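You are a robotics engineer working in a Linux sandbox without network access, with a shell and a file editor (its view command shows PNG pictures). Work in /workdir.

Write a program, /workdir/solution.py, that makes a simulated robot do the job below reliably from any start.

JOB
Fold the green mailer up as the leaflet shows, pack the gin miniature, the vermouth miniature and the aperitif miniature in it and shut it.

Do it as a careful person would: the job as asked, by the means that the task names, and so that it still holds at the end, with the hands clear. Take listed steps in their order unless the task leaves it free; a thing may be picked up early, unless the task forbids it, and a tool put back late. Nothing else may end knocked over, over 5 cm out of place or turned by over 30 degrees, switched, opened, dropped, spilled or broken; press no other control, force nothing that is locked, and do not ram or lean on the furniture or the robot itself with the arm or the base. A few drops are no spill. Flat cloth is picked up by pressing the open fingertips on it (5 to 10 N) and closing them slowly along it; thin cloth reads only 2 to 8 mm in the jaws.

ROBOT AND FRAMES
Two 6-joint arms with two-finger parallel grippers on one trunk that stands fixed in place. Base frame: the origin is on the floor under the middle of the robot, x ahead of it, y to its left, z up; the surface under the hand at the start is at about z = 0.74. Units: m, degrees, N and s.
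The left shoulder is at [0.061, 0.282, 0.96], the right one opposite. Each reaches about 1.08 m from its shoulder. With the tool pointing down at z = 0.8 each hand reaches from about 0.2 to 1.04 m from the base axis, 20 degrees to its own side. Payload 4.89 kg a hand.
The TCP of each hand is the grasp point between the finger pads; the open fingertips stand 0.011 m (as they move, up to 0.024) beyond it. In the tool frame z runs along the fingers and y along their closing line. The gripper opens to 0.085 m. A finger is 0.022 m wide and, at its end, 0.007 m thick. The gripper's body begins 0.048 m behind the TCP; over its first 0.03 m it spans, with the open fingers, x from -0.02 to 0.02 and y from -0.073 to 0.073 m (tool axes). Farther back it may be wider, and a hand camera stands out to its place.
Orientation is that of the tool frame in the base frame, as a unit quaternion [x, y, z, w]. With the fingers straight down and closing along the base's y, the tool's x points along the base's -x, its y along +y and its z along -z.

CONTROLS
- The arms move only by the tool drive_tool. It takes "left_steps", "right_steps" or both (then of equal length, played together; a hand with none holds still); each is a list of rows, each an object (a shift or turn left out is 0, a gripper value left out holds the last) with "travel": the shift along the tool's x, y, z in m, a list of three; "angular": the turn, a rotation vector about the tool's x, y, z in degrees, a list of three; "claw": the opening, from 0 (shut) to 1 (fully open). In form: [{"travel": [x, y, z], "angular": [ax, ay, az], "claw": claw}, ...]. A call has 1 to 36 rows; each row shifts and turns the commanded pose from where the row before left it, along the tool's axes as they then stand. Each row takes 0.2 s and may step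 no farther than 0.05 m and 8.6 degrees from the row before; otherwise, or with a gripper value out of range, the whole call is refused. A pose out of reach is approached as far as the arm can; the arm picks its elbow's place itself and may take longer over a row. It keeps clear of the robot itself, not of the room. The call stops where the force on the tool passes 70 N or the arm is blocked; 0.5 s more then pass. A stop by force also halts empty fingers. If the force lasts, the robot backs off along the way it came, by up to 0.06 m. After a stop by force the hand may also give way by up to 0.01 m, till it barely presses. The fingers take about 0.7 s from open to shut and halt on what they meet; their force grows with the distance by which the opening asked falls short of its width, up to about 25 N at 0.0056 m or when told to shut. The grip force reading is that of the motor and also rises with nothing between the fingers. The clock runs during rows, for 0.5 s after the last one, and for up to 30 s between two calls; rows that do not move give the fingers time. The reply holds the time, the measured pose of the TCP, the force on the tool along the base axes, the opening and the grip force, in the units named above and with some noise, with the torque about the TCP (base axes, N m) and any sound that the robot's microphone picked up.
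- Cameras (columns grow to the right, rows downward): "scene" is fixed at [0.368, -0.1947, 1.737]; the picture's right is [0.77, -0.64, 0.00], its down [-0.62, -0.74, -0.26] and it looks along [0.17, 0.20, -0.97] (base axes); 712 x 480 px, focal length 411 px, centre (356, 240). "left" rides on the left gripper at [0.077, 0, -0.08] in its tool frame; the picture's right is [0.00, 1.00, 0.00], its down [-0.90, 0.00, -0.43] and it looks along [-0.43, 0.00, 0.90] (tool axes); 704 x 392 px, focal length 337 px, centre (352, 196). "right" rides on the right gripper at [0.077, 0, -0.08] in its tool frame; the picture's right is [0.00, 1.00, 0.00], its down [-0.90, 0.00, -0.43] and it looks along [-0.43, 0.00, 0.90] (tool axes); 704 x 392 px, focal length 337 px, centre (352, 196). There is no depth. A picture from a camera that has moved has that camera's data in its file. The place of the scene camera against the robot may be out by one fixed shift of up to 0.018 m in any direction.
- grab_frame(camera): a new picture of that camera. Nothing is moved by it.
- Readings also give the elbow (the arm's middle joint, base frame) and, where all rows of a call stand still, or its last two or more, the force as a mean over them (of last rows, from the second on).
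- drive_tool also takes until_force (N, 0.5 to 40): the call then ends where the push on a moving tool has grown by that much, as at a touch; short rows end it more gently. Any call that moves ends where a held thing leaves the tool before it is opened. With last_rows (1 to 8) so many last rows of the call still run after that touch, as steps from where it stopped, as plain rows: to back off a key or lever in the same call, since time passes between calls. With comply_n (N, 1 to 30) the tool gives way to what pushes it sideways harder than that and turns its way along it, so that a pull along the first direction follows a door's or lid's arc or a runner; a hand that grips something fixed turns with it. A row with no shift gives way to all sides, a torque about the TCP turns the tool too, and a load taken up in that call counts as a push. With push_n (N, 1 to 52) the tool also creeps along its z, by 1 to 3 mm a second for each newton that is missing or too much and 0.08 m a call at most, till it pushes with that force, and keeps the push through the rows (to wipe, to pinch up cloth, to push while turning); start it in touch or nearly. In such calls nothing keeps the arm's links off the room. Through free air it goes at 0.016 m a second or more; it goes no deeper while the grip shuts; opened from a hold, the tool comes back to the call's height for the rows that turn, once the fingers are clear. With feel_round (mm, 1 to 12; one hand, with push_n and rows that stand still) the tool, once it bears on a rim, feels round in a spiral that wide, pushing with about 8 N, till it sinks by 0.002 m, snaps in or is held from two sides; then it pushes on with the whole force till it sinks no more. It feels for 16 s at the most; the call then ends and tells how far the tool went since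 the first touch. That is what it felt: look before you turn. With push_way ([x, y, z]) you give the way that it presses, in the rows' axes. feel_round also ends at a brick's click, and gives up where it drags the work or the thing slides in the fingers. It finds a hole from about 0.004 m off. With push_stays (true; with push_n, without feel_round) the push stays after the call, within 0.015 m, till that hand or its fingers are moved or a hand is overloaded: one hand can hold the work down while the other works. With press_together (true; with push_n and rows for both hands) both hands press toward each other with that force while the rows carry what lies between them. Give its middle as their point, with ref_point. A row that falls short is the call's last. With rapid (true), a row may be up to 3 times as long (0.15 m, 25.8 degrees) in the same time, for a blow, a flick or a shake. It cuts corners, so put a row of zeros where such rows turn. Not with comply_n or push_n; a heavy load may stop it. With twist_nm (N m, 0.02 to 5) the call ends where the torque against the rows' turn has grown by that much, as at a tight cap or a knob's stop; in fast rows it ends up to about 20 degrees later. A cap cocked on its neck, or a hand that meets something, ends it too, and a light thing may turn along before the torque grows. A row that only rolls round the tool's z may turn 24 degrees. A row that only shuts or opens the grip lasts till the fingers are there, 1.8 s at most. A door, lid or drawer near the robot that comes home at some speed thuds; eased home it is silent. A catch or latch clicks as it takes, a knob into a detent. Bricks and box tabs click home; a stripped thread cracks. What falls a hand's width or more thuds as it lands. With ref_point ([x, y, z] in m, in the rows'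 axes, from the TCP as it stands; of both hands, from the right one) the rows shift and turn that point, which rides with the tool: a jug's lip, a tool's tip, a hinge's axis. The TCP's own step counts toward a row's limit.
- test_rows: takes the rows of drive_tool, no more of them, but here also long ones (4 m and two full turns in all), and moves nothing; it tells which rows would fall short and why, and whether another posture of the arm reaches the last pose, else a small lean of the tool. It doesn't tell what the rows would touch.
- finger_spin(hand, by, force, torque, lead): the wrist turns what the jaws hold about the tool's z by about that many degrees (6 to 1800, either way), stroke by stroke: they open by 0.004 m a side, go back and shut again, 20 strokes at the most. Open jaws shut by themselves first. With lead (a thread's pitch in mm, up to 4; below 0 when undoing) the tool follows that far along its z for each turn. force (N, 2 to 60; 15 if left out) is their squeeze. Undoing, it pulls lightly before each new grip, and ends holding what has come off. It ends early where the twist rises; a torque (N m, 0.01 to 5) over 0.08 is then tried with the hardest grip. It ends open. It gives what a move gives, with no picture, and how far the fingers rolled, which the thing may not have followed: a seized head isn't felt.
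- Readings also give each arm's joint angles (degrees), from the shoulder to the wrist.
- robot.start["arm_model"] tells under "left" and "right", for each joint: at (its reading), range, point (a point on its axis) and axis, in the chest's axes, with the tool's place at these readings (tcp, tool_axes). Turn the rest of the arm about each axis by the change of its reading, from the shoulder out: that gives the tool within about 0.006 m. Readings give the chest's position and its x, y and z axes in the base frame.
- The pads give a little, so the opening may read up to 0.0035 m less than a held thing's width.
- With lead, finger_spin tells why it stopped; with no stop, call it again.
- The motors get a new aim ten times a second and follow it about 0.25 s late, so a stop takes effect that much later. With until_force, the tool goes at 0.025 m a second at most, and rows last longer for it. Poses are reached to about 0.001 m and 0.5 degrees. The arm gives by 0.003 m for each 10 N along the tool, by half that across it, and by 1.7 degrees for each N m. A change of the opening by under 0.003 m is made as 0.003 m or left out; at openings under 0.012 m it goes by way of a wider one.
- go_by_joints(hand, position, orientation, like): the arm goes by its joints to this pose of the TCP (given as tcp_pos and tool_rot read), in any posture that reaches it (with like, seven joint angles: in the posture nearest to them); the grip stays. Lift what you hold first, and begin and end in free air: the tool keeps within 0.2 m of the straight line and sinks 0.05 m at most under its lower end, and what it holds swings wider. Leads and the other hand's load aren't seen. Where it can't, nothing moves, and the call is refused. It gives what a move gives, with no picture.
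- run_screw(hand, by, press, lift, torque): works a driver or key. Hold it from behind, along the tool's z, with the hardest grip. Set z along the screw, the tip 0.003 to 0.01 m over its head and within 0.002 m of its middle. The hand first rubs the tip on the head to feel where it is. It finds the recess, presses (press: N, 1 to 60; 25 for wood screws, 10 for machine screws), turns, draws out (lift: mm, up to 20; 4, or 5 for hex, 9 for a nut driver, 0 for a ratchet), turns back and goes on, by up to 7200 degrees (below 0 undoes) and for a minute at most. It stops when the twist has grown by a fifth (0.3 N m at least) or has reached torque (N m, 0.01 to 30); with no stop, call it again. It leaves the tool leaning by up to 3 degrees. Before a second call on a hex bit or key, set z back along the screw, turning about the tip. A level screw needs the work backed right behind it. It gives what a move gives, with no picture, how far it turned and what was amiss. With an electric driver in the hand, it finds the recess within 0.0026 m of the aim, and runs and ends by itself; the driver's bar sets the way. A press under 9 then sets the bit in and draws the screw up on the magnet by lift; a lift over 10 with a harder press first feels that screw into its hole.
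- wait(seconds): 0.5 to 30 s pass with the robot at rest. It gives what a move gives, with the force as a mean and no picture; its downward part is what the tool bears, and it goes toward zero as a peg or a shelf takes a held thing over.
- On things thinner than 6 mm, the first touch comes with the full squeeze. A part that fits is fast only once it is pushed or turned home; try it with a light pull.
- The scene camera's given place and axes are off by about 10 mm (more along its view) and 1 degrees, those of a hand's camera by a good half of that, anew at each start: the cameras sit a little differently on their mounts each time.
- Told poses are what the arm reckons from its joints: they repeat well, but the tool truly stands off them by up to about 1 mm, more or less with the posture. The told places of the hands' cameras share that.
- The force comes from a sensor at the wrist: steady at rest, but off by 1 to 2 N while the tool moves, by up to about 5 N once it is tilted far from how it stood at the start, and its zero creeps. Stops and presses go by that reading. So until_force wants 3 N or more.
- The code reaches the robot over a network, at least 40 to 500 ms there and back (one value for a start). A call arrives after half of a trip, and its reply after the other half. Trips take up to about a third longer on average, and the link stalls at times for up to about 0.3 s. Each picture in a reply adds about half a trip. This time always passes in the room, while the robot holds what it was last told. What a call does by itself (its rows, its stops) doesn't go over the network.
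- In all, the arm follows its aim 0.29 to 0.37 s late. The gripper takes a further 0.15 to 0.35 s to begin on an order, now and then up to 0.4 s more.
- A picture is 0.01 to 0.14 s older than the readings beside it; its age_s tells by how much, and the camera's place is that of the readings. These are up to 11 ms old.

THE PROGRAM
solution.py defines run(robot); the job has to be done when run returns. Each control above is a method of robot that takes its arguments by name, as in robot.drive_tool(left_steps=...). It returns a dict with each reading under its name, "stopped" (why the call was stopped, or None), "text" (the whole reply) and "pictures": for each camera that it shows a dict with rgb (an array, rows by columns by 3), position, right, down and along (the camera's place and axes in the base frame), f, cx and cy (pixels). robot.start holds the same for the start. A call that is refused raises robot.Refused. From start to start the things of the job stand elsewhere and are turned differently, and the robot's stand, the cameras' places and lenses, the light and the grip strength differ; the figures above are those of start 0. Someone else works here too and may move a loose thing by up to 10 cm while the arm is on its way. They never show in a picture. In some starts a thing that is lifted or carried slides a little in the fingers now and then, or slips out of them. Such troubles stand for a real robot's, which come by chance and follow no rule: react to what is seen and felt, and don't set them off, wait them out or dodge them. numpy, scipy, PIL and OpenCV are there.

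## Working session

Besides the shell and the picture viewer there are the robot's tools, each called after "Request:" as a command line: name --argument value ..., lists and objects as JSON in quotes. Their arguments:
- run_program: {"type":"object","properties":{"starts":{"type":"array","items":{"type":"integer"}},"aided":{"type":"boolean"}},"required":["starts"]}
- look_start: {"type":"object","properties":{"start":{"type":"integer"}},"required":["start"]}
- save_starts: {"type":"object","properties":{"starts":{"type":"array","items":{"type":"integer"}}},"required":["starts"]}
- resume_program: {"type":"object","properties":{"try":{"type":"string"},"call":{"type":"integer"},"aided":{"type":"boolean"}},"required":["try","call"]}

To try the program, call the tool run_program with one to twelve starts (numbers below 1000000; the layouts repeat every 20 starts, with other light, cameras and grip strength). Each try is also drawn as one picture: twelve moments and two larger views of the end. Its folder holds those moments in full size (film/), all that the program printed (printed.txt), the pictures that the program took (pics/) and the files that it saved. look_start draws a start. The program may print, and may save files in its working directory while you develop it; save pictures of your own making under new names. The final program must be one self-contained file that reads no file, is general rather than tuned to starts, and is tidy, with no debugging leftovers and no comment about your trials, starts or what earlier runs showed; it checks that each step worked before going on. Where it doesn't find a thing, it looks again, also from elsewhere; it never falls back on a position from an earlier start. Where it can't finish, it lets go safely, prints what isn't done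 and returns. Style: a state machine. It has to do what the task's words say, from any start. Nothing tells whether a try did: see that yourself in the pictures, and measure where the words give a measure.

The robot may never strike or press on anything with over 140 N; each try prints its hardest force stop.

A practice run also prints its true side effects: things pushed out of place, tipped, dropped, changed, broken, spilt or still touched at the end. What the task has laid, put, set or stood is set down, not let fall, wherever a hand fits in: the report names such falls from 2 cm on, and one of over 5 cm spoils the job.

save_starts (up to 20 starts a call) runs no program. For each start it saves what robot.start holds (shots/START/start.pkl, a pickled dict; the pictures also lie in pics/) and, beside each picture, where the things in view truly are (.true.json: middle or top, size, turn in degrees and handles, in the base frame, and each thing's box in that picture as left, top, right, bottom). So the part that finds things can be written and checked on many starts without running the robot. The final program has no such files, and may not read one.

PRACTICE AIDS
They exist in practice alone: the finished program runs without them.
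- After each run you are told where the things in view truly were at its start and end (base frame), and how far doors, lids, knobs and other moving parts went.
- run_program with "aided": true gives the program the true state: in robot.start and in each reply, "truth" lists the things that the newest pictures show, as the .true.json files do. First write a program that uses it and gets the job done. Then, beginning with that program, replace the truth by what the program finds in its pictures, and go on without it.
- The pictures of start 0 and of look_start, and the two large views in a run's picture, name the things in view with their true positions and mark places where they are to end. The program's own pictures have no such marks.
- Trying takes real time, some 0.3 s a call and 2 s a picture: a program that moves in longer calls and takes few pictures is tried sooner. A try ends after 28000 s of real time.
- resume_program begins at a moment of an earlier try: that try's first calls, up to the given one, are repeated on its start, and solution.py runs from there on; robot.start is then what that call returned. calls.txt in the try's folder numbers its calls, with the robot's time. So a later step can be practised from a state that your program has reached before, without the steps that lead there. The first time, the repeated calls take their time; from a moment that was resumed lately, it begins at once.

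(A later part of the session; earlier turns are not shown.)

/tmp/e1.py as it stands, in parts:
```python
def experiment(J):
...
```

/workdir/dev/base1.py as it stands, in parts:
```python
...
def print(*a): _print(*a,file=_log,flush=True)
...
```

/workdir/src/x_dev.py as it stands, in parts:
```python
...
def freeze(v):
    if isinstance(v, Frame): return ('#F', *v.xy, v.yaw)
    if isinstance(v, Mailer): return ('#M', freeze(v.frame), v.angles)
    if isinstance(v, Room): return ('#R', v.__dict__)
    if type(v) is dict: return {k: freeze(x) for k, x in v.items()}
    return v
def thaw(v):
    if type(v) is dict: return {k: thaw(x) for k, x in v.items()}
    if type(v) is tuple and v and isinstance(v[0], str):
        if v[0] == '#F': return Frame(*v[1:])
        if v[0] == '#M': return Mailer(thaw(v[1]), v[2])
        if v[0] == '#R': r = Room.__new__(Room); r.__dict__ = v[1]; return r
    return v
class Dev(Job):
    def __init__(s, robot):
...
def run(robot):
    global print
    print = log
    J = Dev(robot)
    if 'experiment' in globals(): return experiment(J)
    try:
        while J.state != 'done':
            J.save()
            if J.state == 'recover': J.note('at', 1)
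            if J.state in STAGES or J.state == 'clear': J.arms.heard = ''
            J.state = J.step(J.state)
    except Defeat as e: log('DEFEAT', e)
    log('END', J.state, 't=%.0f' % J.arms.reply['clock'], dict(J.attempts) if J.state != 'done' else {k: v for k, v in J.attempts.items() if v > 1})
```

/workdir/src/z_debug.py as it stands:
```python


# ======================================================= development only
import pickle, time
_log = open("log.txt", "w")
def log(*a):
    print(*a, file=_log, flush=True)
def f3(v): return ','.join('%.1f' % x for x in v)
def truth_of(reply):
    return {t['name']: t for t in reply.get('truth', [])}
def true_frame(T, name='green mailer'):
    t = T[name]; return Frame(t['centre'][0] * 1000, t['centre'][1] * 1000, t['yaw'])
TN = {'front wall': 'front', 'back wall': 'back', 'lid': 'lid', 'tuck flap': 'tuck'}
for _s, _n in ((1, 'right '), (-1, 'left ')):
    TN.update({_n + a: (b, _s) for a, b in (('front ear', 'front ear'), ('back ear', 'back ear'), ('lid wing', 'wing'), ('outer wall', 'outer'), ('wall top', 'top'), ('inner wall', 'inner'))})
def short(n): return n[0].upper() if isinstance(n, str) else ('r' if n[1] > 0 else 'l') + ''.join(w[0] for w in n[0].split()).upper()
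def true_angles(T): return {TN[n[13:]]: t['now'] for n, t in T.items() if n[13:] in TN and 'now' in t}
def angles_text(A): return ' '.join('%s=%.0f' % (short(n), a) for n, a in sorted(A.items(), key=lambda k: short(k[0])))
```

Request:
run_program --starts '[1,2,3,15]' --aided true

```text
start 1: the program crashed; ended at 32 s after 20 calls; force stops 0; side effects: kit gin is still touched; picture: runs/065_start1/film.png
truly, at the start (base frame, m): green mailer middle [0.494, 0.161, 0.742], turned -133.0 degrees; gin miniature middle [0.379, 0.333, 0.75], turned 76.0 degrees; green mailer inside top [0.497, 0.158, 0.743], turned -133.0 degrees; vermouth miniature middle [0.711, 0.367, 0.75], turned 73.0 degrees; aperitif miniature middle [0.414, -0.3, 0.75], turned 115.0 degrees; green mailer right lid wing middle [0.553, -0.041, 0.742], turned to -0.0 degrees (shut 90.0, open 0.0); green mailer right back ear middle [0.479, 0.015, 0.742], turned to -0.0 degrees (shut 90.0, open 0.0); green mailer lid middle [0.626, 0.036, 0.742], turned to -0.0 degrees (shut 90.0, open 0.0); green mailer tuck flap middle [0.688, -0.023, 0.741], turned to 0.0 degrees (shut 90.0, open 0.0); green mailer back wall middle [0.56, 0.098, 0.742], turned to 0.0 degrees (shut 90.0, open 0.0); green mailer right outer wall middle [0.407, 0.07, 0.742], turned to 0.0 degrees (shut 90.0, open 0.0); green mailer right wall top middle [0.383, 0.044, 0.742], turned to -0.0 degrees (shut 90.0, open 0.0); green mailer left inner wall middle [0.629, 0.304, 0.742], turned to -0.0 degrees (shut 90.0, open 0.0); green mailer right inner wall middle [0.358, 0.018, 0.742], turned to -0.0 degrees (shut 90.0, open 0.0); green mailer left lid wing middle [0.699, 0.113, 0.742], turned to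 -0.0 degrees (shut 90.0, open 0.0); green mailer left wall top middle [0.605, 0.279, 0.742], turned to -0.0 degrees (shut 90.0, open 0.0)
truly, at the end (base frame, m): green mailer middle [0.494, 0.161, 0.742], turned -133.0 degrees; gin miniature middle [0.379, 0.333, 0.787], turned 76.0 degrees; green mailer inside top [0.497, 0.158, 0.743], turned -133.0 degrees; vermouth miniature middle [0.711, 0.367, 0.75], turned 73.0 degrees; aperitif miniature middle [0.414, -0.3, 0.75], turned 115.0 degrees; green mailer front wall middle [0.428, 0.224, 0.742], turned to -0.0 degrees (shut 90.0, open 0.0); green mailer left front ear middle [0.508, 0.308, 0.742], turned to -0.0 degrees (shut 90.0, open 0.0); green mailer right front ear middle [0.348, 0.139, 0.742], turned to -0.0 degrees (shut 90.0, open 0.0); green mailer left outer wall middle [0.58, 0.253, 0.742], turned to 0.0 degrees (shut 90.0, open 0.0); green mailer left wall top middle [0.605, 0.279, 0.742], turned to -0.0 degrees (shut 90.0, open 0.0); copper tray middle [0.495, 0.545, 0.751], turned -90.0 degrees; green mailer left inner wall middle [0.629, 0.304, 0.742], turned to -0.0 degrees (shut 90.0, open 0.0); green mailer right outer wall middle [0.407, 0.07, 0.742], turned to 0.0 degrees (shut 90.0, open 0.0); green mailer right wall top middle [0.383, 0.044, 0.742], turned to -0.0 degrees (shut 90.0, open 0.0); green mailer back wall middle [0.56, 0.098, 0.742], turned to 0.0 degrees (shut 90.0, open 0.0); green mailer left back ear middle [0.639, 0.184, 0.742], turned to -0.0 degrees (shut 90.0, open 0.0)
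truly, parts that move: green mailer right lid wing turns from 90 (shut) to 0 (open) degrees: -0 at the start, -0 to -0 on the way, -0 at the end; green mailer right back ear turns from 90 (shut) to 0 (open) degrees: -0 at the start, -0 to -0 on the way, -0 at the end; green mailer lid turns from 90 (shut) to 0 (open) degrees: -0 at the start, -0 to -0 on the way, -0 at the end; green mailer tuck flap turns from 90 (shut) to 0 (open) degrees: 0 at the start, 0 to 0 on the way, 0 at the end; green mailer back wall turns from 90 (shut) to 0 (open) degrees: 0 at the start, 0 to 0 on the way, 0 at the end; green mailer right outer wall turns from 90 (shut) to 0 (open) degrees: 0 at the start, 0 to 0 on the way, 0 at the end; green mailer right wall top turns from 90 (shut) to 0 (open) degrees: -0 at the start, -0 to -0 on the way, -0 at the end; green mailer left inner wall turns from 90 (shut) to 0 (open) degrees: -0 at the start, -0 to -0 on the way, -0 at the end
Traceback (most recent call last):
  File "solution.py", line 1440, in run
    J.state = J.step(J.state)
              ~~~~~~^^^^^^^^^
  File "solution.py", line 1167, in step
    return getattr(self, state)()
           ~~~~~~~~~~~~~~~~~~~~^^
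  File "solution.py", line 1239, in clear
    self.park(name, frame, place, 45)
    ~~~~~~~~~^^^^^^^^^^^^^^^^^^^^^^^^
  File "solution.py", line 1107, in park
    self.pick(name, frame, y, 0, height)
    ~~~~~~~~~^^^^^^^^^^^^^^^^^^^^^^^^^^^
  File "solution.py", line 1070, in pick
    self.note('picked ' + name)
    ~~~~~~~~~^^^^^^^^^^^^^^^^^^
  File "solution.py", line 1407, in note
    if force or not QUIET: log('  #%d %s' % (s.spy.n, tag), ' | '.join(f"{HAND[k][0]} {f3(F.to_local(A.measured(k).tip))} F {f3(A.force(k) @ F.axes * [s.side, 1, 1])}" + (f" w{A.gap(k):.0f}" if A.gap(k) > 1 else '') for k in (s.side, -s.side)), s.changes(), A.heard)
                           ~~~^^^^^^^^^^^^^^^^^^^^^^^^^^^^^^^^^^^^^^^^^^^^^^^^^^^^^^^^^^^^^^^^^^^^^^^^^^^^^^^^^^^^^^^^^^^^^^^^^^^^^^^^^^^^^^^^^^^^^^^^^^^^^^^^^^^^^^^^^^^^^^^^^^^^^^^^^^^^^^^^^^^^^^^^^^^^^^^^^^^^^^^^^^^^^^^^^^^^^^^^^^^^^^^^^^^^^^^^^^^^^^^^^^^^^^^^^^^^
  File "solution.py", line 1358, in log
    print(*a, file=_log, flush=True)
    ~~~~~^^^^^^^^^^^^^^^^^^^^^^^^^^^
TypeError: log() got an unexpected keyword argument 'file'

start 2: the program crashed; ended at 41 s after 21 calls; force stops 0; side effects: kit gin is still touched; picture: runs/065_start2/film.png
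truly, at the start (base frame, m): green mailer middle [0.417, 0.079, 0.741], turned -77.0 degrees; gin miniature middle [0.483, 0.323, 0.75], turned -100.0 degrees; green mailer inside top [0.421, 0.08, 0.743], turned -77.0 degrees; vermouth miniature middle [0.692, 0.32, 0.75], turned 95.0 degrees; aperitif miniature middle [0.599, -0.225, 0.75], turned 140.0 degrees; green mailer right lid wing middle [0.618, 0.015, 0.741], turned to 0.0 degrees (shut 90.0, open 0.0); green mailer right back ear middle [0.531, -0.015, 0.741], turned to 0.0 degrees (shut 90.0, open 0.0); green mailer right inner wall middle [0.461, -0.114, 0.741], turned to 0.0 degrees (shut 90.0, open 0.0); mailer leaflet middle [0.894, -0.077, 0.873], turned -89.0 degrees; green mailer right wall top middle [0.453, -0.079, 0.741], turned to 0.0 degrees (shut 90.0, open 0.0); green mailer right outer wall middle [0.445, -0.044, 0.741], turned to -0.0 degrees (shut 90.0, open 0.0); green mailer lid middle [0.594, 0.119, 0.741], turned to -0.0 degrees (shut 90.0, open 0.0); green mailer back wall middle [0.507, 0.099, 0.741], turned to -0.0 degrees (shut 90.0, open 0.0); green mailer left inner wall middle [0.374, 0.271, 0.741], turned to 0.0 degrees (shut 90.0, open 0.0); green mailer tuck flap middle [0.678, 0.138, 0.741], turned to -0.0 degrees (shut 90.0, open 0.0); green mailer left back ear middle [0.48, 0.212, 0.741], turned to 0.0 degrees (shut 90.0, open 0.0)
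truly, at the end (base frame, m): green mailer middle [0.417, 0.079, 0.741], turned -77.0 degrees; gin miniature middle [0.483, 0.324, 0.788], turned -100.0 degrees; green mailer inside top [0.421, 0.08, 0.743], turned -77.0 degrees; vermouth miniature middle [0.692, 0.32, 0.75], turned 95.0 degrees; aperitif miniature middle [0.599, -0.225, 0.75], turned 140.0 degrees; green mailer left inner wall middle [0.374, 0.271, 0.741], turned to 0.0 degrees (shut 90.0, open 0.0); green mailer left back ear middle [0.48, 0.212, 0.741], turned to 0.0 degrees (shut 90.0, open 0.0); green mailer left wall top middle [0.382, 0.237, 0.741], turned to 0.0 degrees (shut 90.0, open 0.0); green mailer left lid wing middle [0.572, 0.222, 0.741], turned to 0.0 degrees (shut 90.0, open 0.0); green mailer left outer wall middle [0.39, 0.202, 0.741], turned to -0.0 degrees (shut 90.0, open 0.0); copper tray middle [0.495, 0.545, 0.751], turned -90.0 degrees; green mailer left front ear middle [0.304, 0.172, 0.741], turned to -0.0 degrees (shut 90.0, open 0.0); green mailer back wall middle [0.507, 0.099, 0.741], turned to -0.0 degrees (shut 90.0, open 0.0); green mailer lid middle [0.594, 0.119, 0.741], turned to -0.0 degrees (shut 90.0, open 0.0); green mailer tuck flap middle [0.678, 0.138, 0.741], turned to -0.0 degrees (shut 90.0, open 0.0); green mailer front wall middle [0.328, 0.059, 0.741], turned to 0.0 degrees (shut 90.0, open 0.0)
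truly, parts that move: green mailer right lid wing turns from 90 (shut) to 0 (open) degrees: 0 at the start, 0 to 0 on the way, 0 at the end; green mailer right back ear turns from 90 (shut) to 0 (open) degrees: 0 at the start, 0 to 0 on the way, 0 at the end; green mailer right inner wall turns from 90 (shut) to 0 (open) degrees: 0 at the start, 0 to 0 on the way, 0 at the end; green mailer right wall top turns from 90 (shut) to 0 (open) degrees: 0 at the start, 0 to 0 on the way, 0 at the end; green mailer right outer wall turns from 90 (shut) to 0 (open) degrees: -0 at the start, -0 to -0 on the way, -0 at the end; green mailer lid turns from 90 (shut) to 0 (open) degrees: -0 at the start, -0 to -0 on the way, -0 at the end; green mailer back wall turns from 90 (shut) to 0 (open) degrees: -0 at the start, -0 to -0 on the way, -0 at the end; green mailer left inner wall turns from 90 (shut) to 0 (open) degrees: 0 at the start, 0 to 0 on the way, 0 at the end
Traceback (most recent call last):
  File "solution.py", line 1440, in run
    J.state = J.step(J.state)
              ~~~~~~^^^^^^^^^
  File "solution.py", line 1167, in step
    return getattr(self, state)()
           ~~~~~~~~~~~~~~~~~~~~^^
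  File "solution.py", line 1239, in clear
    self.park(name, frame, place, 45)
    ~~~~~~~~~^^^^^^^^^^^^^^^^^^^^^^^^
  File "solution.py", line 1107, in park
    self.pick(name, frame, y, 0, height)
    ~~~~~~~~~^^^^^^^^^^^^^^^^^^^^^^^^^^^
  File "solution.py", line 1070, in pick
    self.note('picked ' + name)
    ~~~~~~~~~^^^^^^^^^^^^^^^^^^
  File "solution.py", line 1407, in note
    if force or not QUIET: log('  #%d %s' % (s.spy.n, tag), ' | '.join(f"{HAND[k][0]} {f3(F.to_local(A.measured(k).tip))} F {f3(A.force(k) @ F.axes * [s.side, 1, 1])}" + (f" w{A.gap(k):.0f}" if A.gap(k) > 1 else '') for k in (s.side, -s.side)), s.changes(), A.heard)
                           ~~~^^^^^^^^^^^^^^^^^^^^^^^^^^^^^^^^^^^^^^^^^^^^^^^^^^^^^^^^^^^^^^^^^^^^^^^^^^^^^^^^^^^^^^^^^^^^^^^^^^^^^^^^^^^^^^^^^^^^^^^^^^^^^^^^^^^^^^^^^^^^^^^^^^^^^^^^^^^^^^^^^^^^^^^^^^^^^^^^^^^^^^^^^^^^^^^^^^^^^^^^^^^^^^^^^^^^^^^^^^^^^^^^^^^^^^^^^^^^
  File "solution.py", line 1358, in log
    print(*a, file=_log, flush=True)
    ~~~~~^^^^^^^^^^^^^^^^^^^^^^^^^^^
TypeError: log() got an unexpected keyword argument 'file'

start 3: the program crashed; ended at 29 s after 20 calls; force stops 0; side effects: kit gin is still touched; picture: runs/065_start3/film.png
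truly, at the start (base frame, m): green mailer middle [0.505, -0.021, 0.742], turned -110.0 degrees; gin miniature middle [0.519, 0.224, 0.752], turned -88.0 degrees; green mailer inside top [0.509, -0.022, 0.743], turned -110.0 degrees; vermouth miniature middle [0.743, 0.168, 0.75], turned -28.0 degrees; aperitif miniature middle [0.635, -0.398, 0.75], turned 66.0 degrees; green mailer left inner wall middle [0.573, 0.164, 0.742], turned to -0.0 degrees (shut 90.0, open 0.0); green mailer left wall top middle [0.561, 0.131, 0.742], turned to -0.0 degrees (shut 90.0, open 0.0); green mailer left outer wall middle [0.549, 0.097, 0.742], turned to 0.0 degrees (shut 90.0, open 0.0); green mailer left front ear middle [0.46, 0.119, 0.741], turned to -0.0 degrees (shut 90.0, open 0.0); green mailer right back ear middle [0.55, -0.161, 0.742], turned to -0.0 degrees (shut 90.0, open 0.0); green mailer right lid wing middle [0.64, -0.183, 0.742], turned to -0.0 degrees (shut 90.0, open 0.0); green mailer left back ear middle [0.63, 0.057, 0.742], turned to -0.0 degrees (shut 90.0, open 0.0); green mailer right inner wall middle [0.438, -0.206, 0.742], turned to -0.0 degrees (shut 90.0, open 0.0); green mailer right wall top middle [0.45, -0.173, 0.742], turned to -0.0 degrees (shut 90.0, open 0.0); copper tray middle [0.595, 0.445, 0.751], turned -90.0 degrees; green mailer right outer wall middle [0.462, -0.139, 0.742], turned to -0.0 degrees (shut 90.0, open 0.0)
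truly, at the end (base frame, m): green mailer middle [0.505, -0.021, 0.742], turned -110.0 degrees; gin miniature middle [0.519, 0.229, 0.789], turned -87.0 degrees; green mailer inside top [0.509, -0.022, 0.743], turned -110.0 degrees; vermouth miniature middle [0.743, 0.168, 0.75], turned -28.0 degrees; aperitif miniature middle [0.635, -0.398, 0.75], turned 66.0 degrees; green mailer left inner wall middle [0.573, 0.164, 0.742], turned to -0.0 degrees (shut 90.0, open 0.0); green mailer left wall top middle [0.561, 0.131, 0.742], turned to -0.0 degrees (shut 90.0, open 0.0); green mailer left front ear middle [0.46, 0.119, 0.742], turned to 0.0 degrees (shut 90.0, open 0.0); green mailer left outer wall middle [0.548, 0.097, 0.742], turned to 0.0 degrees (shut 90.0, open 0.0); green mailer left back ear middle [0.63, 0.057, 0.742], turned to -0.0 degrees (shut 90.0, open 0.0); copper tray middle [0.595, 0.445, 0.751], turned -90.0 degrees; green mailer front wall middle [0.42, 0.01, 0.741], turned to 0.0 degrees (shut 90.0, open 0.0); green mailer back wall middle [0.591, -0.052, 0.742], turned to -0.0 degrees (shut 90.0, open 0.0); green mailer left lid wing middle [0.713, 0.016, 0.742], turned to -0.0 degrees (shut 90.0, open 0.0); green mailer right inner wall middle [0.438, -0.206, 0.742], turned to -0.0 degrees (shut 90.0, open 0.0); green mailer right back ear middle [0.55, -0.161, 0.742], turned to -0.0 degrees (shut 90.0, open 0.0)
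truly, parts that move: green mailer left inner wall turns from 90 (shut) to 0 (open) degrees: -0 at the start, -0 to -0 on the way, -0 at the end; green mailer left wall top turns from 90 (shut) to 0 (open) degrees: -0 at the start, -0 to -0 on the way, -0 at the end; green mailer left outer wall turns from 90 (shut) to 0 (open) degrees: 0 at the start, 0 to 0 on the way, 0 at the end; green mailer left front ear turns from 90 (shut) to 0 (open) degrees: -0 at the start, -0 to -0 on the way, 0 at the end; green mailer right back ear turns from 90 (shut) to 0 (open) degrees: -0 at the start, -0 to -0 on the way, -0 at the end; green mailer right lid wing turns from 90 (shut) to 0 (open) degrees: -0 at the start, -0 to -0 on the way, -0 at the end; green mailer left back ear turns from 90 (shut) to 0 (open) degrees: -0 at the start, -0 to -0 on the way, -0 at the end; green mailer right inner wall turns from 90 (shut) to 0 (open) degrees: -0 at the start, -0 to -0 on the way, -0 at the end
Traceback (most recent call last):
  File "solution.py", line 1440, in run
    J.state = J.step(J.state)
              ~~~~~~^^^^^^^^^
  File "solution.py", line 1167, in step
    return getattr(self, state)()
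           ~~~~~~~~~~~~~~~~~~~~^^
  File "solution.py", line 1239, in clear
    self.park(name, frame, place, 45)
    ~~~~~~~~~^^^^^^^^^^^^^^^^^^^^^^^^
  File "solution.py", line 1107, in park
    self.pick(name, frame, y, 0, height)
    ~~~~~~~~~^^^^^^^^^^^^^^^^^^^^^^^^^^^
  File "solution.py", line 1070, in pick
    self.note('picked ' + name)
    ~~~~~~~~~^^^^^^^^^^^^^^^^^^
  File "solution.py", line 1407, in note
    if force or not QUIET: log('  #%d %s' % (s.spy.n, tag), ' | '.join(f"{HAND[k][0]} {f3(F.to_local(A.measured(k).tip))} F {f3(A.force(k) @ F.axes * [s.side, 1, 1])}" + (f" w{A.gap(k):.0f}" if A.gap(k) > 1 else '') for k in (s.side, -s.side)), s.changes(), A.heard)
                           ~~~^^^^^^^^^^^^^^^^^^^^^^^^^^^^^^^^^^^^^^^^^^^^^^^^^^^^^^^^^^^^^^^^^^^^^^^^^^^^^^^^^^^^^^^^^^^^^^^^^^^^^^^^^^^^^^^^^^^^^^^^^^^^^^^^^^^^^^^^^^^^^^^^^^^^^^^^^^^^^^^^^^^^^^^^^^^^^^^^^^^^^^^^^^^^^^^^^^^^^^^^^^^^^^^^^^^^^^^^^^^^^^^^^^^^^^^^^^^^
  File "solution.py", line 1358, in log
    print(*a, file=_log, flush=True)
    ~~~~~^^^^^^^^^^^^^^^^^^^^^^^^^^^
TypeError: log() got an unexpected keyword argument 'file'

start 15: the program crashed; ended at 32 s after 20 calls; force stops 0; side effects: kit aperitif is still touched; picture: runs/065_start15/film.png
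truly, at the start (base frame, m): green mailer middle [0.725, -0.017, 0.742], turned -156.0 degrees; gin miniature middle [0.521, 0.192, 0.75], turned 178.0 degrees; green mailer inside top [0.726, -0.02, 0.743], turned -156.0 degrees; vermouth miniature middle [0.711, 0.308, 0.75], turned 38.0 degrees; aperitif miniature middle [0.585, -0.199, 0.75], turned 53.0 degrees; green mailer right inner wall middle [0.544, -0.096, 0.742], turned to 0.1 degrees (shut 90.0, open 0.0); green mailer right wall top middle [0.576, -0.082, 0.742], turned to 0.1 degrees (shut 90.0, open 0.0); green mailer right outer wall middle [0.609, -0.067, 0.742], turned to 0.2 degrees (shut 90.0, open 0.0); green mailer right back ear middle [0.654, -0.146, 0.742], turned to -0.0 degrees (shut 90.0, open 0.0); green mailer right front ear middle [0.582, 0.019, 0.742], turned to -0.0 degrees (shut 90.0, open 0.0); green mailer right lid wing middle [0.7, -0.226, 0.742], turned to 0.0 degrees (shut 90.0, open 0.0); green mailer back wall middle [0.761, -0.101, 0.742], turned to -0.0 degrees (shut 90.0, open 0.0); green mailer front wall middle [0.688, 0.067, 0.742], turned to 0.0 degrees (shut 90.0, open 0.0); green mailer lid middle [0.797, -0.183, 0.742], turned to 0.0 degrees (shut 90.0, open 0.0); copper tray middle [0.695, 0.545, 0.751], turned -90.0 degrees; green mailer tuck flap middle [0.832, -0.262, 0.742], turned to 0.0 degrees (shut 90.0, open 0.0)
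truly, at the end (base frame, m): green mailer middle [0.725, -0.017, 0.742], turned -156.0 degrees; green mailer inside top [0.726, -0.02, 0.743], turned -156.0 degrees; vermouth miniature middle [0.711, 0.308, 0.75], turned 38.0 degrees; aperitif miniature middle [0.585, -0.197, 0.786], turned 55.0 degrees; green mailer right back ear middle [0.654, -0.146, 0.742], turned to -0.0 degrees (shut 90.0, open 0.0); green mailer right lid wing middle [0.7, -0.226, 0.742], turned to 0.0 degrees (shut 90.0, open 0.0); green mailer right inner wall middle [0.544, -0.096, 0.742], turned to 0.1 degrees (shut 90.0, open 0.0); green mailer right outer wall middle [0.609, -0.067, 0.742], turned to 0.2 degrees (shut 90.0, open 0.0); green mailer back wall middle [0.761, -0.101, 0.742], turned to -0.0 degrees (shut 90.0, open 0.0); green mailer lid middle [0.797, -0.183, 0.742], turned to 0.0 degrees (shut 90.0, open 0.0); green mailer right front ear middle [0.582, 0.019, 0.742], turned to -0.0 degrees (shut 90.0, open 0.0); green mailer tuck flap middle [0.832, -0.262, 0.742], turned to 0.0 degrees (shut 90.0, open 0.0); green mailer front wall middle [0.688, 0.067, 0.742], turned to 0.0 degrees (shut 90.0, open 0.0); green mailer left lid wing middle [0.895, -0.141, 0.742], turned to -0.0 degrees (shut 90.0, open 0.0); green mailer left back ear middle [0.867, -0.053, 0.742], turned to -0.0 degrees (shut 90.0, open 0.0); green mailer left outer wall middle [0.84, 0.034, 0.742], turned to 0.1 degrees (shut 90.0, open 0.0)
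truly, parts that move: green mailer right inner wall turns from 90 (shut) to 0 (open) degrees: 0.1 at the start, 0.1 to 0.1 on the way, 0.1 at the end; green mailer right wall top turns from 90 (shut) to 0 (open) degrees: 0.1 at the start, 0.1 to 0.1 on the way, 0.1 at the end; green mailer right outer wall turns from 90 (shut) to 0 (open) degrees: 0.2 at the start, 0.2 to 0.2 on the way, 0.2 at the end; green mailer right back ear turns from 90 (shut) to 0 (open) degrees: -0 at the start, -0 to -0 on the way, -0 at the end; green mailer right front ear turns from 90 (shut) to 0 (open) degrees: -0 at the start, -0 to -0 on the way, -0 at the end; green mailer right lid wing turns from 90 (shut) to 0 (open) degrees: 0 at the start, 0 to 0 on the way, 0 at the end; green mailer back wall turns from 90 (shut) to 0 (open) degrees: -0 at the start, -0 to -0 on the way, -0 at the end; green mailer front wall turns from 90 (shut) to 0 (open) degrees: 0 at the start, 0 to 0 on the way, 0 at the end
Traceback (most recent call last):
  File "solution.py", line 1440, in run
    J.state = J.step(J.state)
              ~~~~~~^^^^^^^^^
  File "solution.py", line 1167, in step
    return getattr(self, state)()
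           ~~~~~~~~~~~~~~~~~~~~^^
  File "solution.py", line 1239, in clear
    self.park(name, frame, place, 45)
    ~~~~~~~~~^^^^^^^^^^^^^^^^^^^^^^^^
  File "solution.py", line 1107, in park
    self.pick(name, frame, y, 0, height)
    ~~~~~~~~~^^^^^^^^^^^^^^^^^^^^^^^^^^^
  File "solution.py", line 1070, in pick
    self.note('picked ' + name)
    ~~~~~~~~~^^^^^^^^^^^^^^^^^^
  File "solution.py", line 1407, in note
    if force or not QUIET: log('  #%d %s' % (s.spy.n, tag), ' | '.join(f"{HAND[k][0]} {f3(F.to_local(A.measured(k).tip))} F {f3(A.force(k) @ F.axes * [s.side, 1, 1])}" + (f" w{A.gap(k):.0f}" if A.gap(k) > 1 else '') for k in (s.side, -s.side)), s.changes(), A.heard)
                           ~~~^^^^^^^^^^^^^^^^^^^^^^^^^^^^^^^^^^^^^^^^^^^^^^^^^^^^^^^^^^^^^^^^^^^^^^^^^^^^^^^^^^^^^^^^^^^^^^^^^^^^^^^^^^^^^^^^^^^^^^^^^^^^^^^^^^^^^^^^^^^^^^^^^^^^^^^^^^^^^^^^^^^^^^^^^^^^^^^^^^^^^^^^^^^^^^^^^^^^^^^^^^^^^^^^^^^^^^^^^^^^^^^^^^^^^^^^^^^^
  File "solution.py", line 1358, in log
    print(*a, file=_log, flush=True)
    ~~~~~^^^^^^^^^^^^^^^^^^^^^^^^^^^
TypeError: log() got an unexpected keyword argument 'file'
```

```bash
cd /workdir; dev/LL
```

```text
== 065_start1
== 065_start15
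== 065_start2
== 065_start3
```

```bash
cd /workdir; python3 - <<'E'
s=open('src/z_debug.py').read()
s=s.replace("    print(*a, file=_log, flush=True)","    _log.write(' '.join(map(str, a)) + '\\n'); _log.flush()").replace("import pickle, time","import pickle, time, traceback")
open('src/z_debug.py','w').write(s)
s=open('src/x_dev.py').read()
s=s.replace("    if 'experiment' in globals(): return experiment(J)\n    try:\n","    try:\n        if 'experiment' in globals(): return experiment(J)\n")
s=s.replace("    except Defeat as e: log('DEFEAT', e)\n","    except Defeat as e: log('DEFEAT', e)\n    except Exception as e: log('CRASH', repr(e), [(f.name, f.lineno) for f in traceback.extract_tb(e.__traceback__)])\n")
open('src/x_dev.py','w').write(s)
E
dev/mk
```

```text
(no output)
```

Request:
run_program --starts '[1,2,3,15]' --aided true

```text
start 1: the program ran to its end; ended at 42 s after 25 calls; force stops 0; side effects: none; picture: runs/066_start1/film.png
truly, at the start (base frame, m): green mailer middle [0.494, 0.161, 0.742], turned -133.0 degrees; gin miniature middle [0.379, 0.333, 0.75], turned 76.0 degrees; green mailer inside top [0.497, 0.158, 0.743], turned -133.0 degrees; vermouth miniature middle [0.711, 0.367, 0.75], turned 73.0 degrees; aperitif miniature middle [0.414, -0.3, 0.75], turned 115.0 degrees; green mailer right lid wing middle [0.553, -0.041, 0.742], turned to -0.0 degrees (shut 90.0, open 0.0); green mailer right back ear middle [0.479, 0.015, 0.742], turned to -0.0 degrees (shut 90.0, open 0.0); green mailer lid middle [0.626, 0.036, 0.742], turned to -0.0 degrees (shut 90.0, open 0.0); green mailer tuck flap middle [0.688, -0.023, 0.741], turned to 0.0 degrees (shut 90.0, open 0.0); green mailer back wall middle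 [0.56, 0.098, 0.742], turned to 0.0 degrees (shut 90.0, open 0.0); green mailer right outer wall middle [0.407, 0.07, 0.742], turned to 0.0 degrees (shut 90.0, open 0.0); green mailer right wall top middle [0.383, 0.044, 0.742], turned to -0.0 degrees (shut 90.0, open 0.0); green mailer left inner wall middle [0.629, 0.304, 0.742], turned to -0.0 degrees (shut 90.0, open 0.0); green mailer right inner wall middle [0.358, 0.018, 0.742], turned to -0.0 degrees (shut 90.0, open 0.0); green mailer left lid wing middle [0.699, 0.113, 0.742], turned to -0.0 degrees (shut 90.0, open 0.0); green mailer left wall top middle [0.605, 0.279, 0.742], turned to -0.0 degrees (shut 90.0, open 0.0)
truly, at the end (base frame, m): green mailer middle [0.494, 0.161, 0.742], turned -133.0 degrees; gin miniature middle [0.745, 0.484, 0.75], turned 90.0 degrees; green mailer inside top [0.497, 0.158, 0.743], turned -133.0 degrees; vermouth miniature middle [0.711, 0.367, 0.75], turned 73.0 degrees; aperitif miniature middle [0.414, -0.3, 0.75], turned 115.0 degrees; green mailer left inner wall middle [0.629, 0.304, 0.742], turned to -0.0 degrees (shut 90.0, open 0.0); green mailer left wall top middle [0.605, 0.279, 0.742], turned to -0.0 degrees (shut 90.0, open 0.0); copper tray middle [0.495, 0.545, 0.751], turned -90.0 degrees; green mailer left outer wall middle [0.58, 0.253, 0.742], turned to 0.0 degrees (shut 90.0, open 0.0); green mailer left front ear middle [0.508, 0.308, 0.742], turned to -0.0 degrees (shut 90.0, open 0.0); green mailer left back ear middle [0.639, 0.184, 0.742], turned to -0.0 degrees (shut 90.0, open 0.0); green mailer left lid wing middle [0.699, 0.113, 0.742], turned to -0.0 degrees (shut 90.0, open 0.0); green mailer right lid wing middle [0.553, -0.041,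 0.742], turned to -0.0 degrees (shut 90.0, open 0.0); green mailer right back ear middle [0.479, 0.015, 0.742], turned to -0.0 degrees (shut 90.0, open 0.0); green mailer front wall middle [0.428, 0.224, 0.742], turned to -0.0 degrees (shut 90.0, open 0.0)
truly, parts that move: green mailer right lid wing turns from 90 (shut) to 0 (open) degrees: -0 at the start, -0 to -0 on the way, -0 at the end; green mailer right back ear turns from 90 (shut) to 0 (open) degrees: -0 at the start, -0 to -0 on the way, -0 at the end; green mailer lid turns from 90 (shut) to 0 (open) degrees: -0 at the start, -0 to -0 on the way, -0 at the end; green mailer tuck flap turns from 90 (shut) to 0 (open) degrees: 0 at the start, 0 to 0 on the way, 0 at the end; green mailer back wall turns from 90 (shut) to 0 (open) degrees: 0 at the start, 0 to 0 on the way, 0 at the end; green mailer right outer wall turns from 90 (shut) to 0 (open) degrees: 0 at the start, 0 to 0 on the way, 0 at the end; green mailer right wall top turns from 90 (shut) to 0 (open) degrees: -0 at the start, -0 to -0 on the way, -0 at the end; green mailer left inner wall turns from 90 (shut) to 0 (open) degrees: -0 at the start, -0 to -0 on the way, -0 at the end

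start 2: the program ran to its end; ended at 52 s after 26 calls; force stops 0; side effects: none; picture: runs/066_start2/film.png
truly, at the start (base frame, m): green mailer middle [0.417, 0.079, 0.741], turned -77.0 degrees; gin miniature middle [0.483, 0.323, 0.75], turned -100.0 degrees; green mailer inside top [0.421, 0.08, 0.743], turned -77.0 degrees; vermouth miniature middle [0.692, 0.32, 0.75], turned 95.0 degrees; aperitif miniature middle [0.599, -0.225, 0.75], turned 140.0 degrees; green mailer right lid wing middle [0.618, 0.015, 0.741], turned to 0.0 degrees (shut 90.0, open 0.0); green mailer right back ear middle [0.531, -0.015, 0.741], turned to 0.0 degrees (shut 90.0, open 0.0); green mailer right inner wall middle [0.461, -0.114, 0.741], turned to 0.0 degrees (shut 90.0, open 0.0); mailer leaflet middle [0.894, -0.077, 0.873], turned -89.0 degrees; green mailer right wall top middle [0.453, -0.079, 0.741], turned to 0.0 degrees (shut 90.0, open 0.0); green mailer right outer wall middle [0.445, -0.044, 0.741], turned to -0.0 degrees (shut 90.0, open 0.0); green mailer lid middle [0.594, 0.119, 0.741], turned to -0.0 degrees (shut 90.0, open 0.0); green mailer back wall middle [0.507, 0.099, 0.741], turned to -0.0 degrees (shut 90.0, open 0.0); green mailer left inner wall middle [0.374, 0.271, 0.741], turned to 0.0 degrees (shut 90.0, open 0.0); green mailer tuck flap middle [0.678, 0.138, 0.741], turned to -0.0 degrees (shut 90.0, open 0.0); green mailer left back ear middle [0.48, 0.212, 0.741], turned to 0.0 degrees (shut 90.0, open 0.0)
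truly, at the end (base frame, m): green mailer middle [0.417, 0.079, 0.741], turned -77.0 degrees; gin miniature middle [0.512, 0.353, 0.75], turned 90.0 degrees; green mailer inside top [0.421, 0.08, 0.743], turned -77.0 degrees; vermouth miniature middle [0.692, 0.32, 0.75], turned 95.0 degrees; aperitif miniature middle [0.599, -0.225, 0.75], turned 140.0 degrees; green mailer left lid wing middle [0.572, 0.222, 0.741], turned to 0.0 degrees (shut 90.0, open 0.0); green mailer left back ear middle [0.48, 0.212, 0.741], turned to 0.0 degrees (shut 90.0, open 0.0); green mailer left inner wall middle [0.374, 0.271, 0.741], turned to 0.0 degrees (shut 90.0, open 0.0); green mailer left wall top middle [0.382, 0.237, 0.741], turned to 0.0 degrees (shut 90.0, open 0.0); copper tray middle [0.495, 0.545, 0.751], turned -90.0 degrees; green mailer left outer wall middle [0.39, 0.202, 0.741], turned to -0.0 degrees (shut 90.0, open 0.0); green mailer lid middle [0.594, 0.119, 0.741], turned to -0.0 degrees (shut 90.0, open 0.0); green mailer back wall middle [0.507, 0.099, 0.741], turned to -0.0 degrees (shut 90.0, open 0.0); green mailer tuck flap middle [0.678, 0.138, 0.741], turned to -0.0 degrees (shut 90.0, open 0.0); green mailer left front ear middle [0.304, 0.172, 0.741], turned to -0.0 degrees (shut 90.0, open 0.0); green mailer right inner wall middle [0.461, -0.114, 0.741], turned to 0.0 degrees (shut 90.0, open 0.0)
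truly, parts that move: green mailer right lid wing turns from 90 (shut) to 0 (open) degrees: 0 at the start, 0 to 0 on the way, 0 at the end; green mailer right back ear turns from 90 (shut) to 0 (open) degrees: 0 at the start, 0 to 0 on the way, 0 at the end; green mailer right inner wall turns from 90 (shut) to 0 (open) degrees: 0 at the start, 0 to 0 on the way, 0 at the end; green mailer right wall top turns from 90 (shut) to 0 (open) degrees: 0 at the start, 0 to 0 on the way, 0 at the end; green mailer right outer wall turns from 90 (shut) to 0 (open) degrees: -0 at the start, -0 to -0 on the way, -0 at the end; green mailer lid turns from 90 (shut) to 0 (open) degrees: -0 at the start, -0 to -0 on the way, -0 at the end; green mailer back wall turns from 90 (shut) to 0 (open) degrees: -0 at the start, -0 to -0 on the way, -0 at the end; green mailer left inner wall turns from 90 (shut) to 0 (open) degrees: 0 at the start, 0 to 0 on the way, 0 at the end

start 3: the program ran to its end; ended at 42 s after 25 calls; force stops 0; side effects: none; picture: runs/066_start3/film.png
truly, at the start (base frame, m): green mailer middle [0.505, -0.021, 0.742], turned -110.0 degrees; gin miniature middle [0.519, 0.224, 0.752], turned -88.0 degrees; green mailer inside top [0.509, -0.022, 0.743], turned -110.0 degrees; vermouth miniature middle [0.743, 0.168, 0.75], turned -28.0 degrees; aperitif miniature middle [0.635, -0.398, 0.75], turned 66.0 degrees; green mailer left inner wall middle [0.573, 0.164, 0.742], turned to -0.0 degrees (shut 90.0, open 0.0); green mailer left wall top middle [0.561, 0.131, 0.742], turned to -0.0 degrees (shut 90.0, open 0.0); green mailer left outer wall middle [0.549, 0.097, 0.742], turned to 0.0 degrees (shut 90.0, open 0.0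); green mailer left front ear middle [0.46, 0.119, 0.741], turned to -0.0 degrees (shut 90.0, open 0.0); green mailer right back ear middle [0.55, -0.161, 0.742], turned to -0.0 degrees (shut 90.0, open 0.0); green mailer right lid wing middle [0.64, -0.183, 0.742], turned to -0.0 degrees (shut 90.0, open 0.0); green mailer left back ear middle [0.63, 0.057, 0.742], turned to -0.0 degrees (shut 90.0, open 0.0); green mailer right inner wall middle [0.438, -0.206, 0.742], turned to -0.0 degrees (shut 90.0, open 0.0); green mailer right wall top middle [0.45, -0.173, 0.742], turned to -0.0 degrees (shut 90.0, open 0.0); copper tray middle [0.595, 0.445, 0.751], turned -90.0 degrees; green mailer right outer wall middle [0.462, -0.139, 0.742], turned to -0.0 degrees (shut 90.0, open 0.0)
truly, at the end (base frame, m): green mailer middle [0.505, -0.021, 0.742], turned -110.0 degrees; gin miniature middle [0.813, 0.311, 0.75], turned 90.0 degrees; green mailer inside top [0.509, -0.022, 0.743], turned -110.0 degrees; vermouth miniature middle [0.743, 0.168, 0.75], turned -28.0 degrees; aperitif miniature middle [0.635, -0.398, 0.75], turned 66.0 degrees; copper tray middle [0.595, 0.445, 0.751], turned -90.0 degrees; green mailer right inner wall middle [0.438, -0.206, 0.742], turned to -0.0 degrees (shut 90.0, open 0.0); green mailer right back ear middle [0.55, -0.161, 0.742], turned to -0.0 degrees (shut 90.0, open 0.0); green mailer right lid wing middle [0.64, -0.183, 0.742], turned to -0.0 degrees (shut 90.0, open 0.0); green mailer left inner wall middle [0.573, 0.164, 0.742], turned to -0.0 degrees (shut 90.0, open 0.0); green mailer right wall top middle [0.45, -0.173, 0.742], turned to -0.0 degrees (shut 90.0, open 0.0); green mailer right outer wall middle [0.462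, -0.139, 0.742], turned to -0.0 degrees (shut 90.0, open 0.0); green mailer left lid wing middle [0.713, 0.016, 0.742], turned to -0.0 degrees (shut 90.0, open 0.0); green mailer left wall top middle [0.561, 0.131, 0.742], turned to -0.0 degrees (shut 90.0, open 0.0); green mailer left back ear middle [0.63, 0.057, 0.742], turned to -0.0 degrees (shut 90.0, open 0.0); mailer leaflet middle [0.971, -0.008, 0.873], turned -91.0 degrees
truly, parts that move: green mailer left inner wall turns from 90 (shut) to 0 (open) degrees: -0 at the start, -0 to -0 on the way, -0 at the end; green mailer left wall top turns from 90 (shut) to 0 (open) degrees: -0 at the start, -0 to -0 on the way, -0 at the end; green mailer left outer wall turns from 90 (shut) to 0 (open) degrees: 0 at the start, 0 to 0 on the way, 0 at the end; green mailer left front ear turns from 90 (shut) to 0 (open) degrees: -0 at the start, -0 to -0 on the way, 0 at the end; green mailer right back ear turns from 90 (shut) to 0 (open) degrees: -0 at the start, -0 to -0 on the way, -0 at the end; green mailer right lid wing turns from 90 (shut) to 0 (open) degrees: -0 at the start, -0 to -0 on the way, -0 at the end; green mailer left back ear turns from 90 (shut) to 0 (open) degrees: -0 at the start, -0 to -0 on the way, -0 at the end; green mailer right inner wall turns from 90 (shut) to 0 (open) degrees: -0 at the start, -0 to -0 on the way, -0 at the end

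start 15: the program ran to its end; ended at 46 s after 25 calls; force stops 0; side effects: none; picture: runs/066_start15/film.png
truly, at the start (base frame, m): green mailer middle [0.725, -0.017, 0.742], turned -156.0 degrees; gin miniature middle [0.521, 0.192, 0.75], turned 178.0 degrees; green mailer inside top [0.726, -0.02, 0.743], turned -156.0 degrees; vermouth miniature middle [0.711, 0.308, 0.75], turned 38.0 degrees; aperitif miniature middle [0.585, -0.199, 0.75], turned 53.0 degrees; green mailer right inner wall middle [0.544, -0.096, 0.742], turned to 0.1 degrees (shut 90.0, open 0.0); green mailer right wall top middle [0.576, -0.082, 0.742], turned to 0.1 degrees (shut 90.0, open 0.0); green mailer right outer wall middle [0.609, -0.067, 0.742], turned to 0.2 degrees (shut 90.0, open 0.0); green mailer right back ear middle [0.654, -0.146, 0.742], turned to -0.0 degrees (shut 90.0, open 0.0); green mailer right front ear middle [0.582, 0.019, 0.742], turned to -0.0 degrees (shut 90.0, open 0.0); green mailer right lid wing middle [0.7, -0.226, 0.742], turned to 0.0 degrees (shut 90.0, open 0.0); green mailer back wall middle [0.761, -0.101, 0.742], turned to -0.0 degrees (shut 90.0, open 0.0); green mailer front wall middle [0.688, 0.067, 0.742], turned to 0.0 degrees (shut 90.0, open 0.0); green mailer lid middle [0.797, -0.183, 0.742], turned to 0.0 degrees (shut 90.0, open 0.0); copper tray middle [0.695, 0.545, 0.751], turned -90.0 degrees; green mailer tuck flap middle [0.832, -0.262, 0.742], turned to 0.0 degrees (shut 90.0, open 0.0)
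truly, at the end (base frame, m): green mailer middle [0.725, -0.017, 0.742], turned -156.0 degrees; gin miniature middle [0.521, 0.192, 0.75], turned 178.0 degrees; green mailer inside top [0.726, -0.02, 0.743], turned -156.0 degrees; vermouth miniature middle [0.711, 0.308, 0.75], turned 38.0 degrees; aperitif miniature middle [0.849, 0.311, 0.75], turned -94.0 degrees; green mailer left front ear middle [0.795, 0.112, 0.742], turned to 0.0 degrees (shut 90.0, open 0.0); green mailer left inner wall middle [0.905, 0.062, 0.742], turned to -0.1 degrees (shut 90.0, open 0.0); green mailer right lid wing middle [0.7, -0.226, 0.742], turned to 0.0 degrees (shut 90.0, open 0.0); green mailer left wall top middle [0.873, 0.048, 0.742], turned to -0.1 degrees (shut 90.0, open 0.0); copper tray middle [0.695, 0.545, 0.751], turned -90.0 degrees; green mailer left outer wall middle [0.84, 0.034, 0.742], turned to 0.1 degrees (shut 90.0, open 0.0); green mailer front wall middle [0.688, 0.067, 0.742], turned to 0.0 degrees (shut 90.0, open 0.0); green mailer right back ear middle [0.654, -0.146, 0.742], turned to -0.0 degrees (shut 90.0, open 0.0); green mailer tuck flap middle [0.832, -0.262, 0.742], turned to 0.0 degrees (shut 90.0, open 0.0); green mailer lid middle [0.797, -0.183, 0.742], turned to 0.0 degrees (shut 90.0, open 0.0); green mailer right inner wall middle [0.544, -0.096, 0.742], turned to 0.1 degrees (shut 90.0, open 0.0)
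truly, parts that move: green mailer right inner wall turns from 90 (shut) to 0 (open) degrees: 0.1 at the start, 0.1 to 0.1 on the way, 0.1 at the end; green mailer right wall top turns from 90 (shut) to 0 (open) degrees: 0.1 at the start, 0.1 to 0.1 on the way, 0.1 at the end; green mailer right outer wall turns from 90 (shut) to 0 (open) degrees: 0.2 at the start, 0.2 to 0.2 on the way, 0.2 at the end; green mailer right back ear turns from 90 (shut) to 0 (open) degrees: -0 at the start, -0 to -0 on the way, -0 at the end; green mailer right front ear turns from 90 (shut) to 0 (open) degrees: -0 at the start, -0 to -0 on the way, -0 at the end; green mailer right lid wing turns from 90 (shut) to 0 (open) degrees: 0 at the start, 0 to 0 on the way, 0 at the end; green mailer back wall turns from 90 (shut) to 0 (open) degrees: -0 at the start, -0 to -0 on the way, -0 at the end; green mailer front wall turns from 90 (shut) to 0 (open) degrees: 0 at the start, 0 to 0 on the way, 0 at the end
```

```bash
cd /workdir; dev/LL
```

```text
== 066_start1
CRASH PicklingError("Can't pickle <class '<run_path>.Frame'>: import of module '<run_path>' failed") [('run', 1437), ('save', 1401)]
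END look t=42 {'move the gin miniature out of the way': 1}
== 066_start15
CRASH PicklingError("Can't pickle <class '<run_path>.Frame'>: import of module '<run_path>' failed") [('run', 1437), ('save', 1401)]
END look t=46 {'move the aperitif miniature out of the way': 1}
== 066_start2
CRASH PicklingError("Can't pickle <class '<run_path>.Frame'>: import of module '<run_path>' failed") [('run', 1437), ('save', 1401)]
END look t=52 {'move the gin miniature out of the way': 1}
== 066_start3
CRASH PicklingError("Can't pickle <class '<run_path>.Frame'>: import of module '<run_path>' failed") [('run', 1437), ('save', 1401)]
END look t=42 {'move the gin miniature out of the way': 1}
```

```bash
cd /workdir; python3 - <<'E'
s=open('src/x_dev.py').read()
s=s.replace("    if type(v) is dict: return {k: freeze(x) for k, x in v.items()}\n","    if type(v) is dict: return {k: freeze(x) for k, x in v.items()}\n    if type(v) is tuple: return tuple(map(freeze, v))\n")
s=s.replace("""r.__dict__ = v[1]; return r
""","""r.__dict__ = v[1]; return r
    if type(v) is tuple: return tuple(map(thaw, v))
""")
open('src/x_dev.py','w').write(s)
E
dev/mk
```

```text
(no output)
```

Request:
run_program --starts '[15]' --aided true

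```text
start 15: the program ran to its end; ended at 53 s after 42 calls; force stops 0; side effects: none; picture: runs/067_start15/film.png
truly, at the start (base frame, m): green mailer middle [0.725, -0.017, 0.742], turned -156.0 degrees; gin miniature middle [0.521, 0.192, 0.75], turned 178.0 degrees; green mailer inside top [0.726, -0.02, 0.743], turned -156.0 degrees; vermouth miniature middle [0.711, 0.308, 0.75], turned 38.0 degrees; aperitif miniature middle [0.585, -0.199, 0.75], turned 53.0 degrees; green mailer right inner wall middle [0.544, -0.096, 0.742], turned to 0.1 degrees (shut 90.0, open 0.0); green mailer right wall top middle [0.576, -0.082, 0.742], turned to 0.1 degrees (shut 90.0, open 0.0); green mailer right outer wall middle [0.609, -0.067, 0.742], turned to 0.2 degrees (shut 90.0, open 0.0); green mailer right back ear middle [0.654, -0.146, 0.742], turned to -0.0 degrees (shut 90.0, open 0.0); green mailer right front ear middle [0.582, 0.019, 0.742], turned to -0.0 degrees (shut 90.0, open 0.0); green mailer right lid wing middle [0.7, -0.226, 0.742], turned to 0.0 degrees (shut 90.0, open 0.0); green mailer back wall middle [0.761, -0.101, 0.742], turned to -0.0 degrees (shut 90.0, open 0.0); green mailer front wall middle [0.688, 0.067, 0.742], turned to 0.0 degrees (shut 90.0, open 0.0); green mailer lid middle [0.797, -0.183, 0.742], turned to 0.0 degrees (shut 90.0, open 0.0); copper tray middle [0.695, 0.545, 0.751], turned -90.0 degrees; green mailer tuck flap middle [0.832, -0.262, 0.742], turned to 0.0 degrees (shut 90.0, open 0.0)
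truly, at the end (base frame, m): green mailer middle [0.725, -0.017, 0.742], turned -156.0 degrees; gin miniature middle [0.521, 0.192, 0.75], turned 178.0 degrees; green mailer inside top [0.726, -0.02, 0.743], turned -156.0 degrees; vermouth miniature middle [0.711, 0.308, 0.75], turned 38.0 degrees; aperitif miniature middle [0.584, -0.295, 0.75], turned 53.0 degrees; green mailer right lid wing middle [0.7, -0.226, 0.742], turned to 0.0 degrees (shut 90.0, open 0.0); green mailer right back ear middle [0.654, -0.146, 0.742], turned to -0.0 degrees (shut 90.0, open 0.0); green mailer right inner wall middle [0.544, -0.096, 0.742], turned to 0.1 degrees (shut 90.0, open 0.0); green mailer right outer wall middle [0.609, -0.067, 0.742], turned to 0.2 degrees (shut 90.0, open 0.0); green mailer lid middle [0.797, -0.183, 0.742], turned to 0.0 degrees (shut 90.0, open 0.0); green mailer tuck flap middle [0.832, -0.262, 0.742], turned to 0.0 degrees (shut 90.0, open 0.0); green mailer back wall middle [0.761, -0.101, 0.742], turned to -0.0 degrees (shut 90.0, open 0.0); green mailer right front ear middle [0.582, 0.019, 0.742], turned to -0.0 degrees (shut 90.0, open 0.0); green mailer left lid wing middle [0.895, -0.141, 0.742], turned to -0.0 degrees (shut 90.0, open 0.0); green mailer left back ear middle [0.867, -0.053, 0.742], turned to -0.0 degrees (shut 90.0, open 0.0); green mailer front wall middle [0.688, 0.067, 0.742], turned to 0.0 degrees (shut 90.0, open 0.0)
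truly, parts that move: green mailer right inner wall turns from 90 (shut) to 0 (open) degrees: 0.1 at the start, 0.1 to 0.1 on the way, 0.1 at the end; green mailer right wall top turns from 90 (shut) to 0 (open) degrees: 0.1 at the start, 0.1 to 0.1 on the way, 0.1 at the end; green mailer right outer wall turns from 90 (shut) to 0 (open) degrees: 0.2 at the start, 0.2 to 0.2 on the way, 0.2 at the end; green mailer right back ear turns from 90 (shut) to 0 (open) degrees: -0 at the start, -0 to -0 on the way, -0 at the end; green mailer right front ear turns from 90 (shut) to 0 (open) degrees: -0 at the start, -0 to -0 on the way, -0 at the end; green mailer right lid wing turns from 90 (shut) to 0 (open) degrees: 0 at the start, 0 to 0 on the way, 0 at the end; green mailer back wall turns from 90 (shut) to 0 (open) degrees: -0 at the start, -0 to -0 on the way, -0 at the end; green mailer front wall turns from 90 (shut) to 0 (open) degrees: 0 at the start, 0 to 0 on the way, 0 at the end
```

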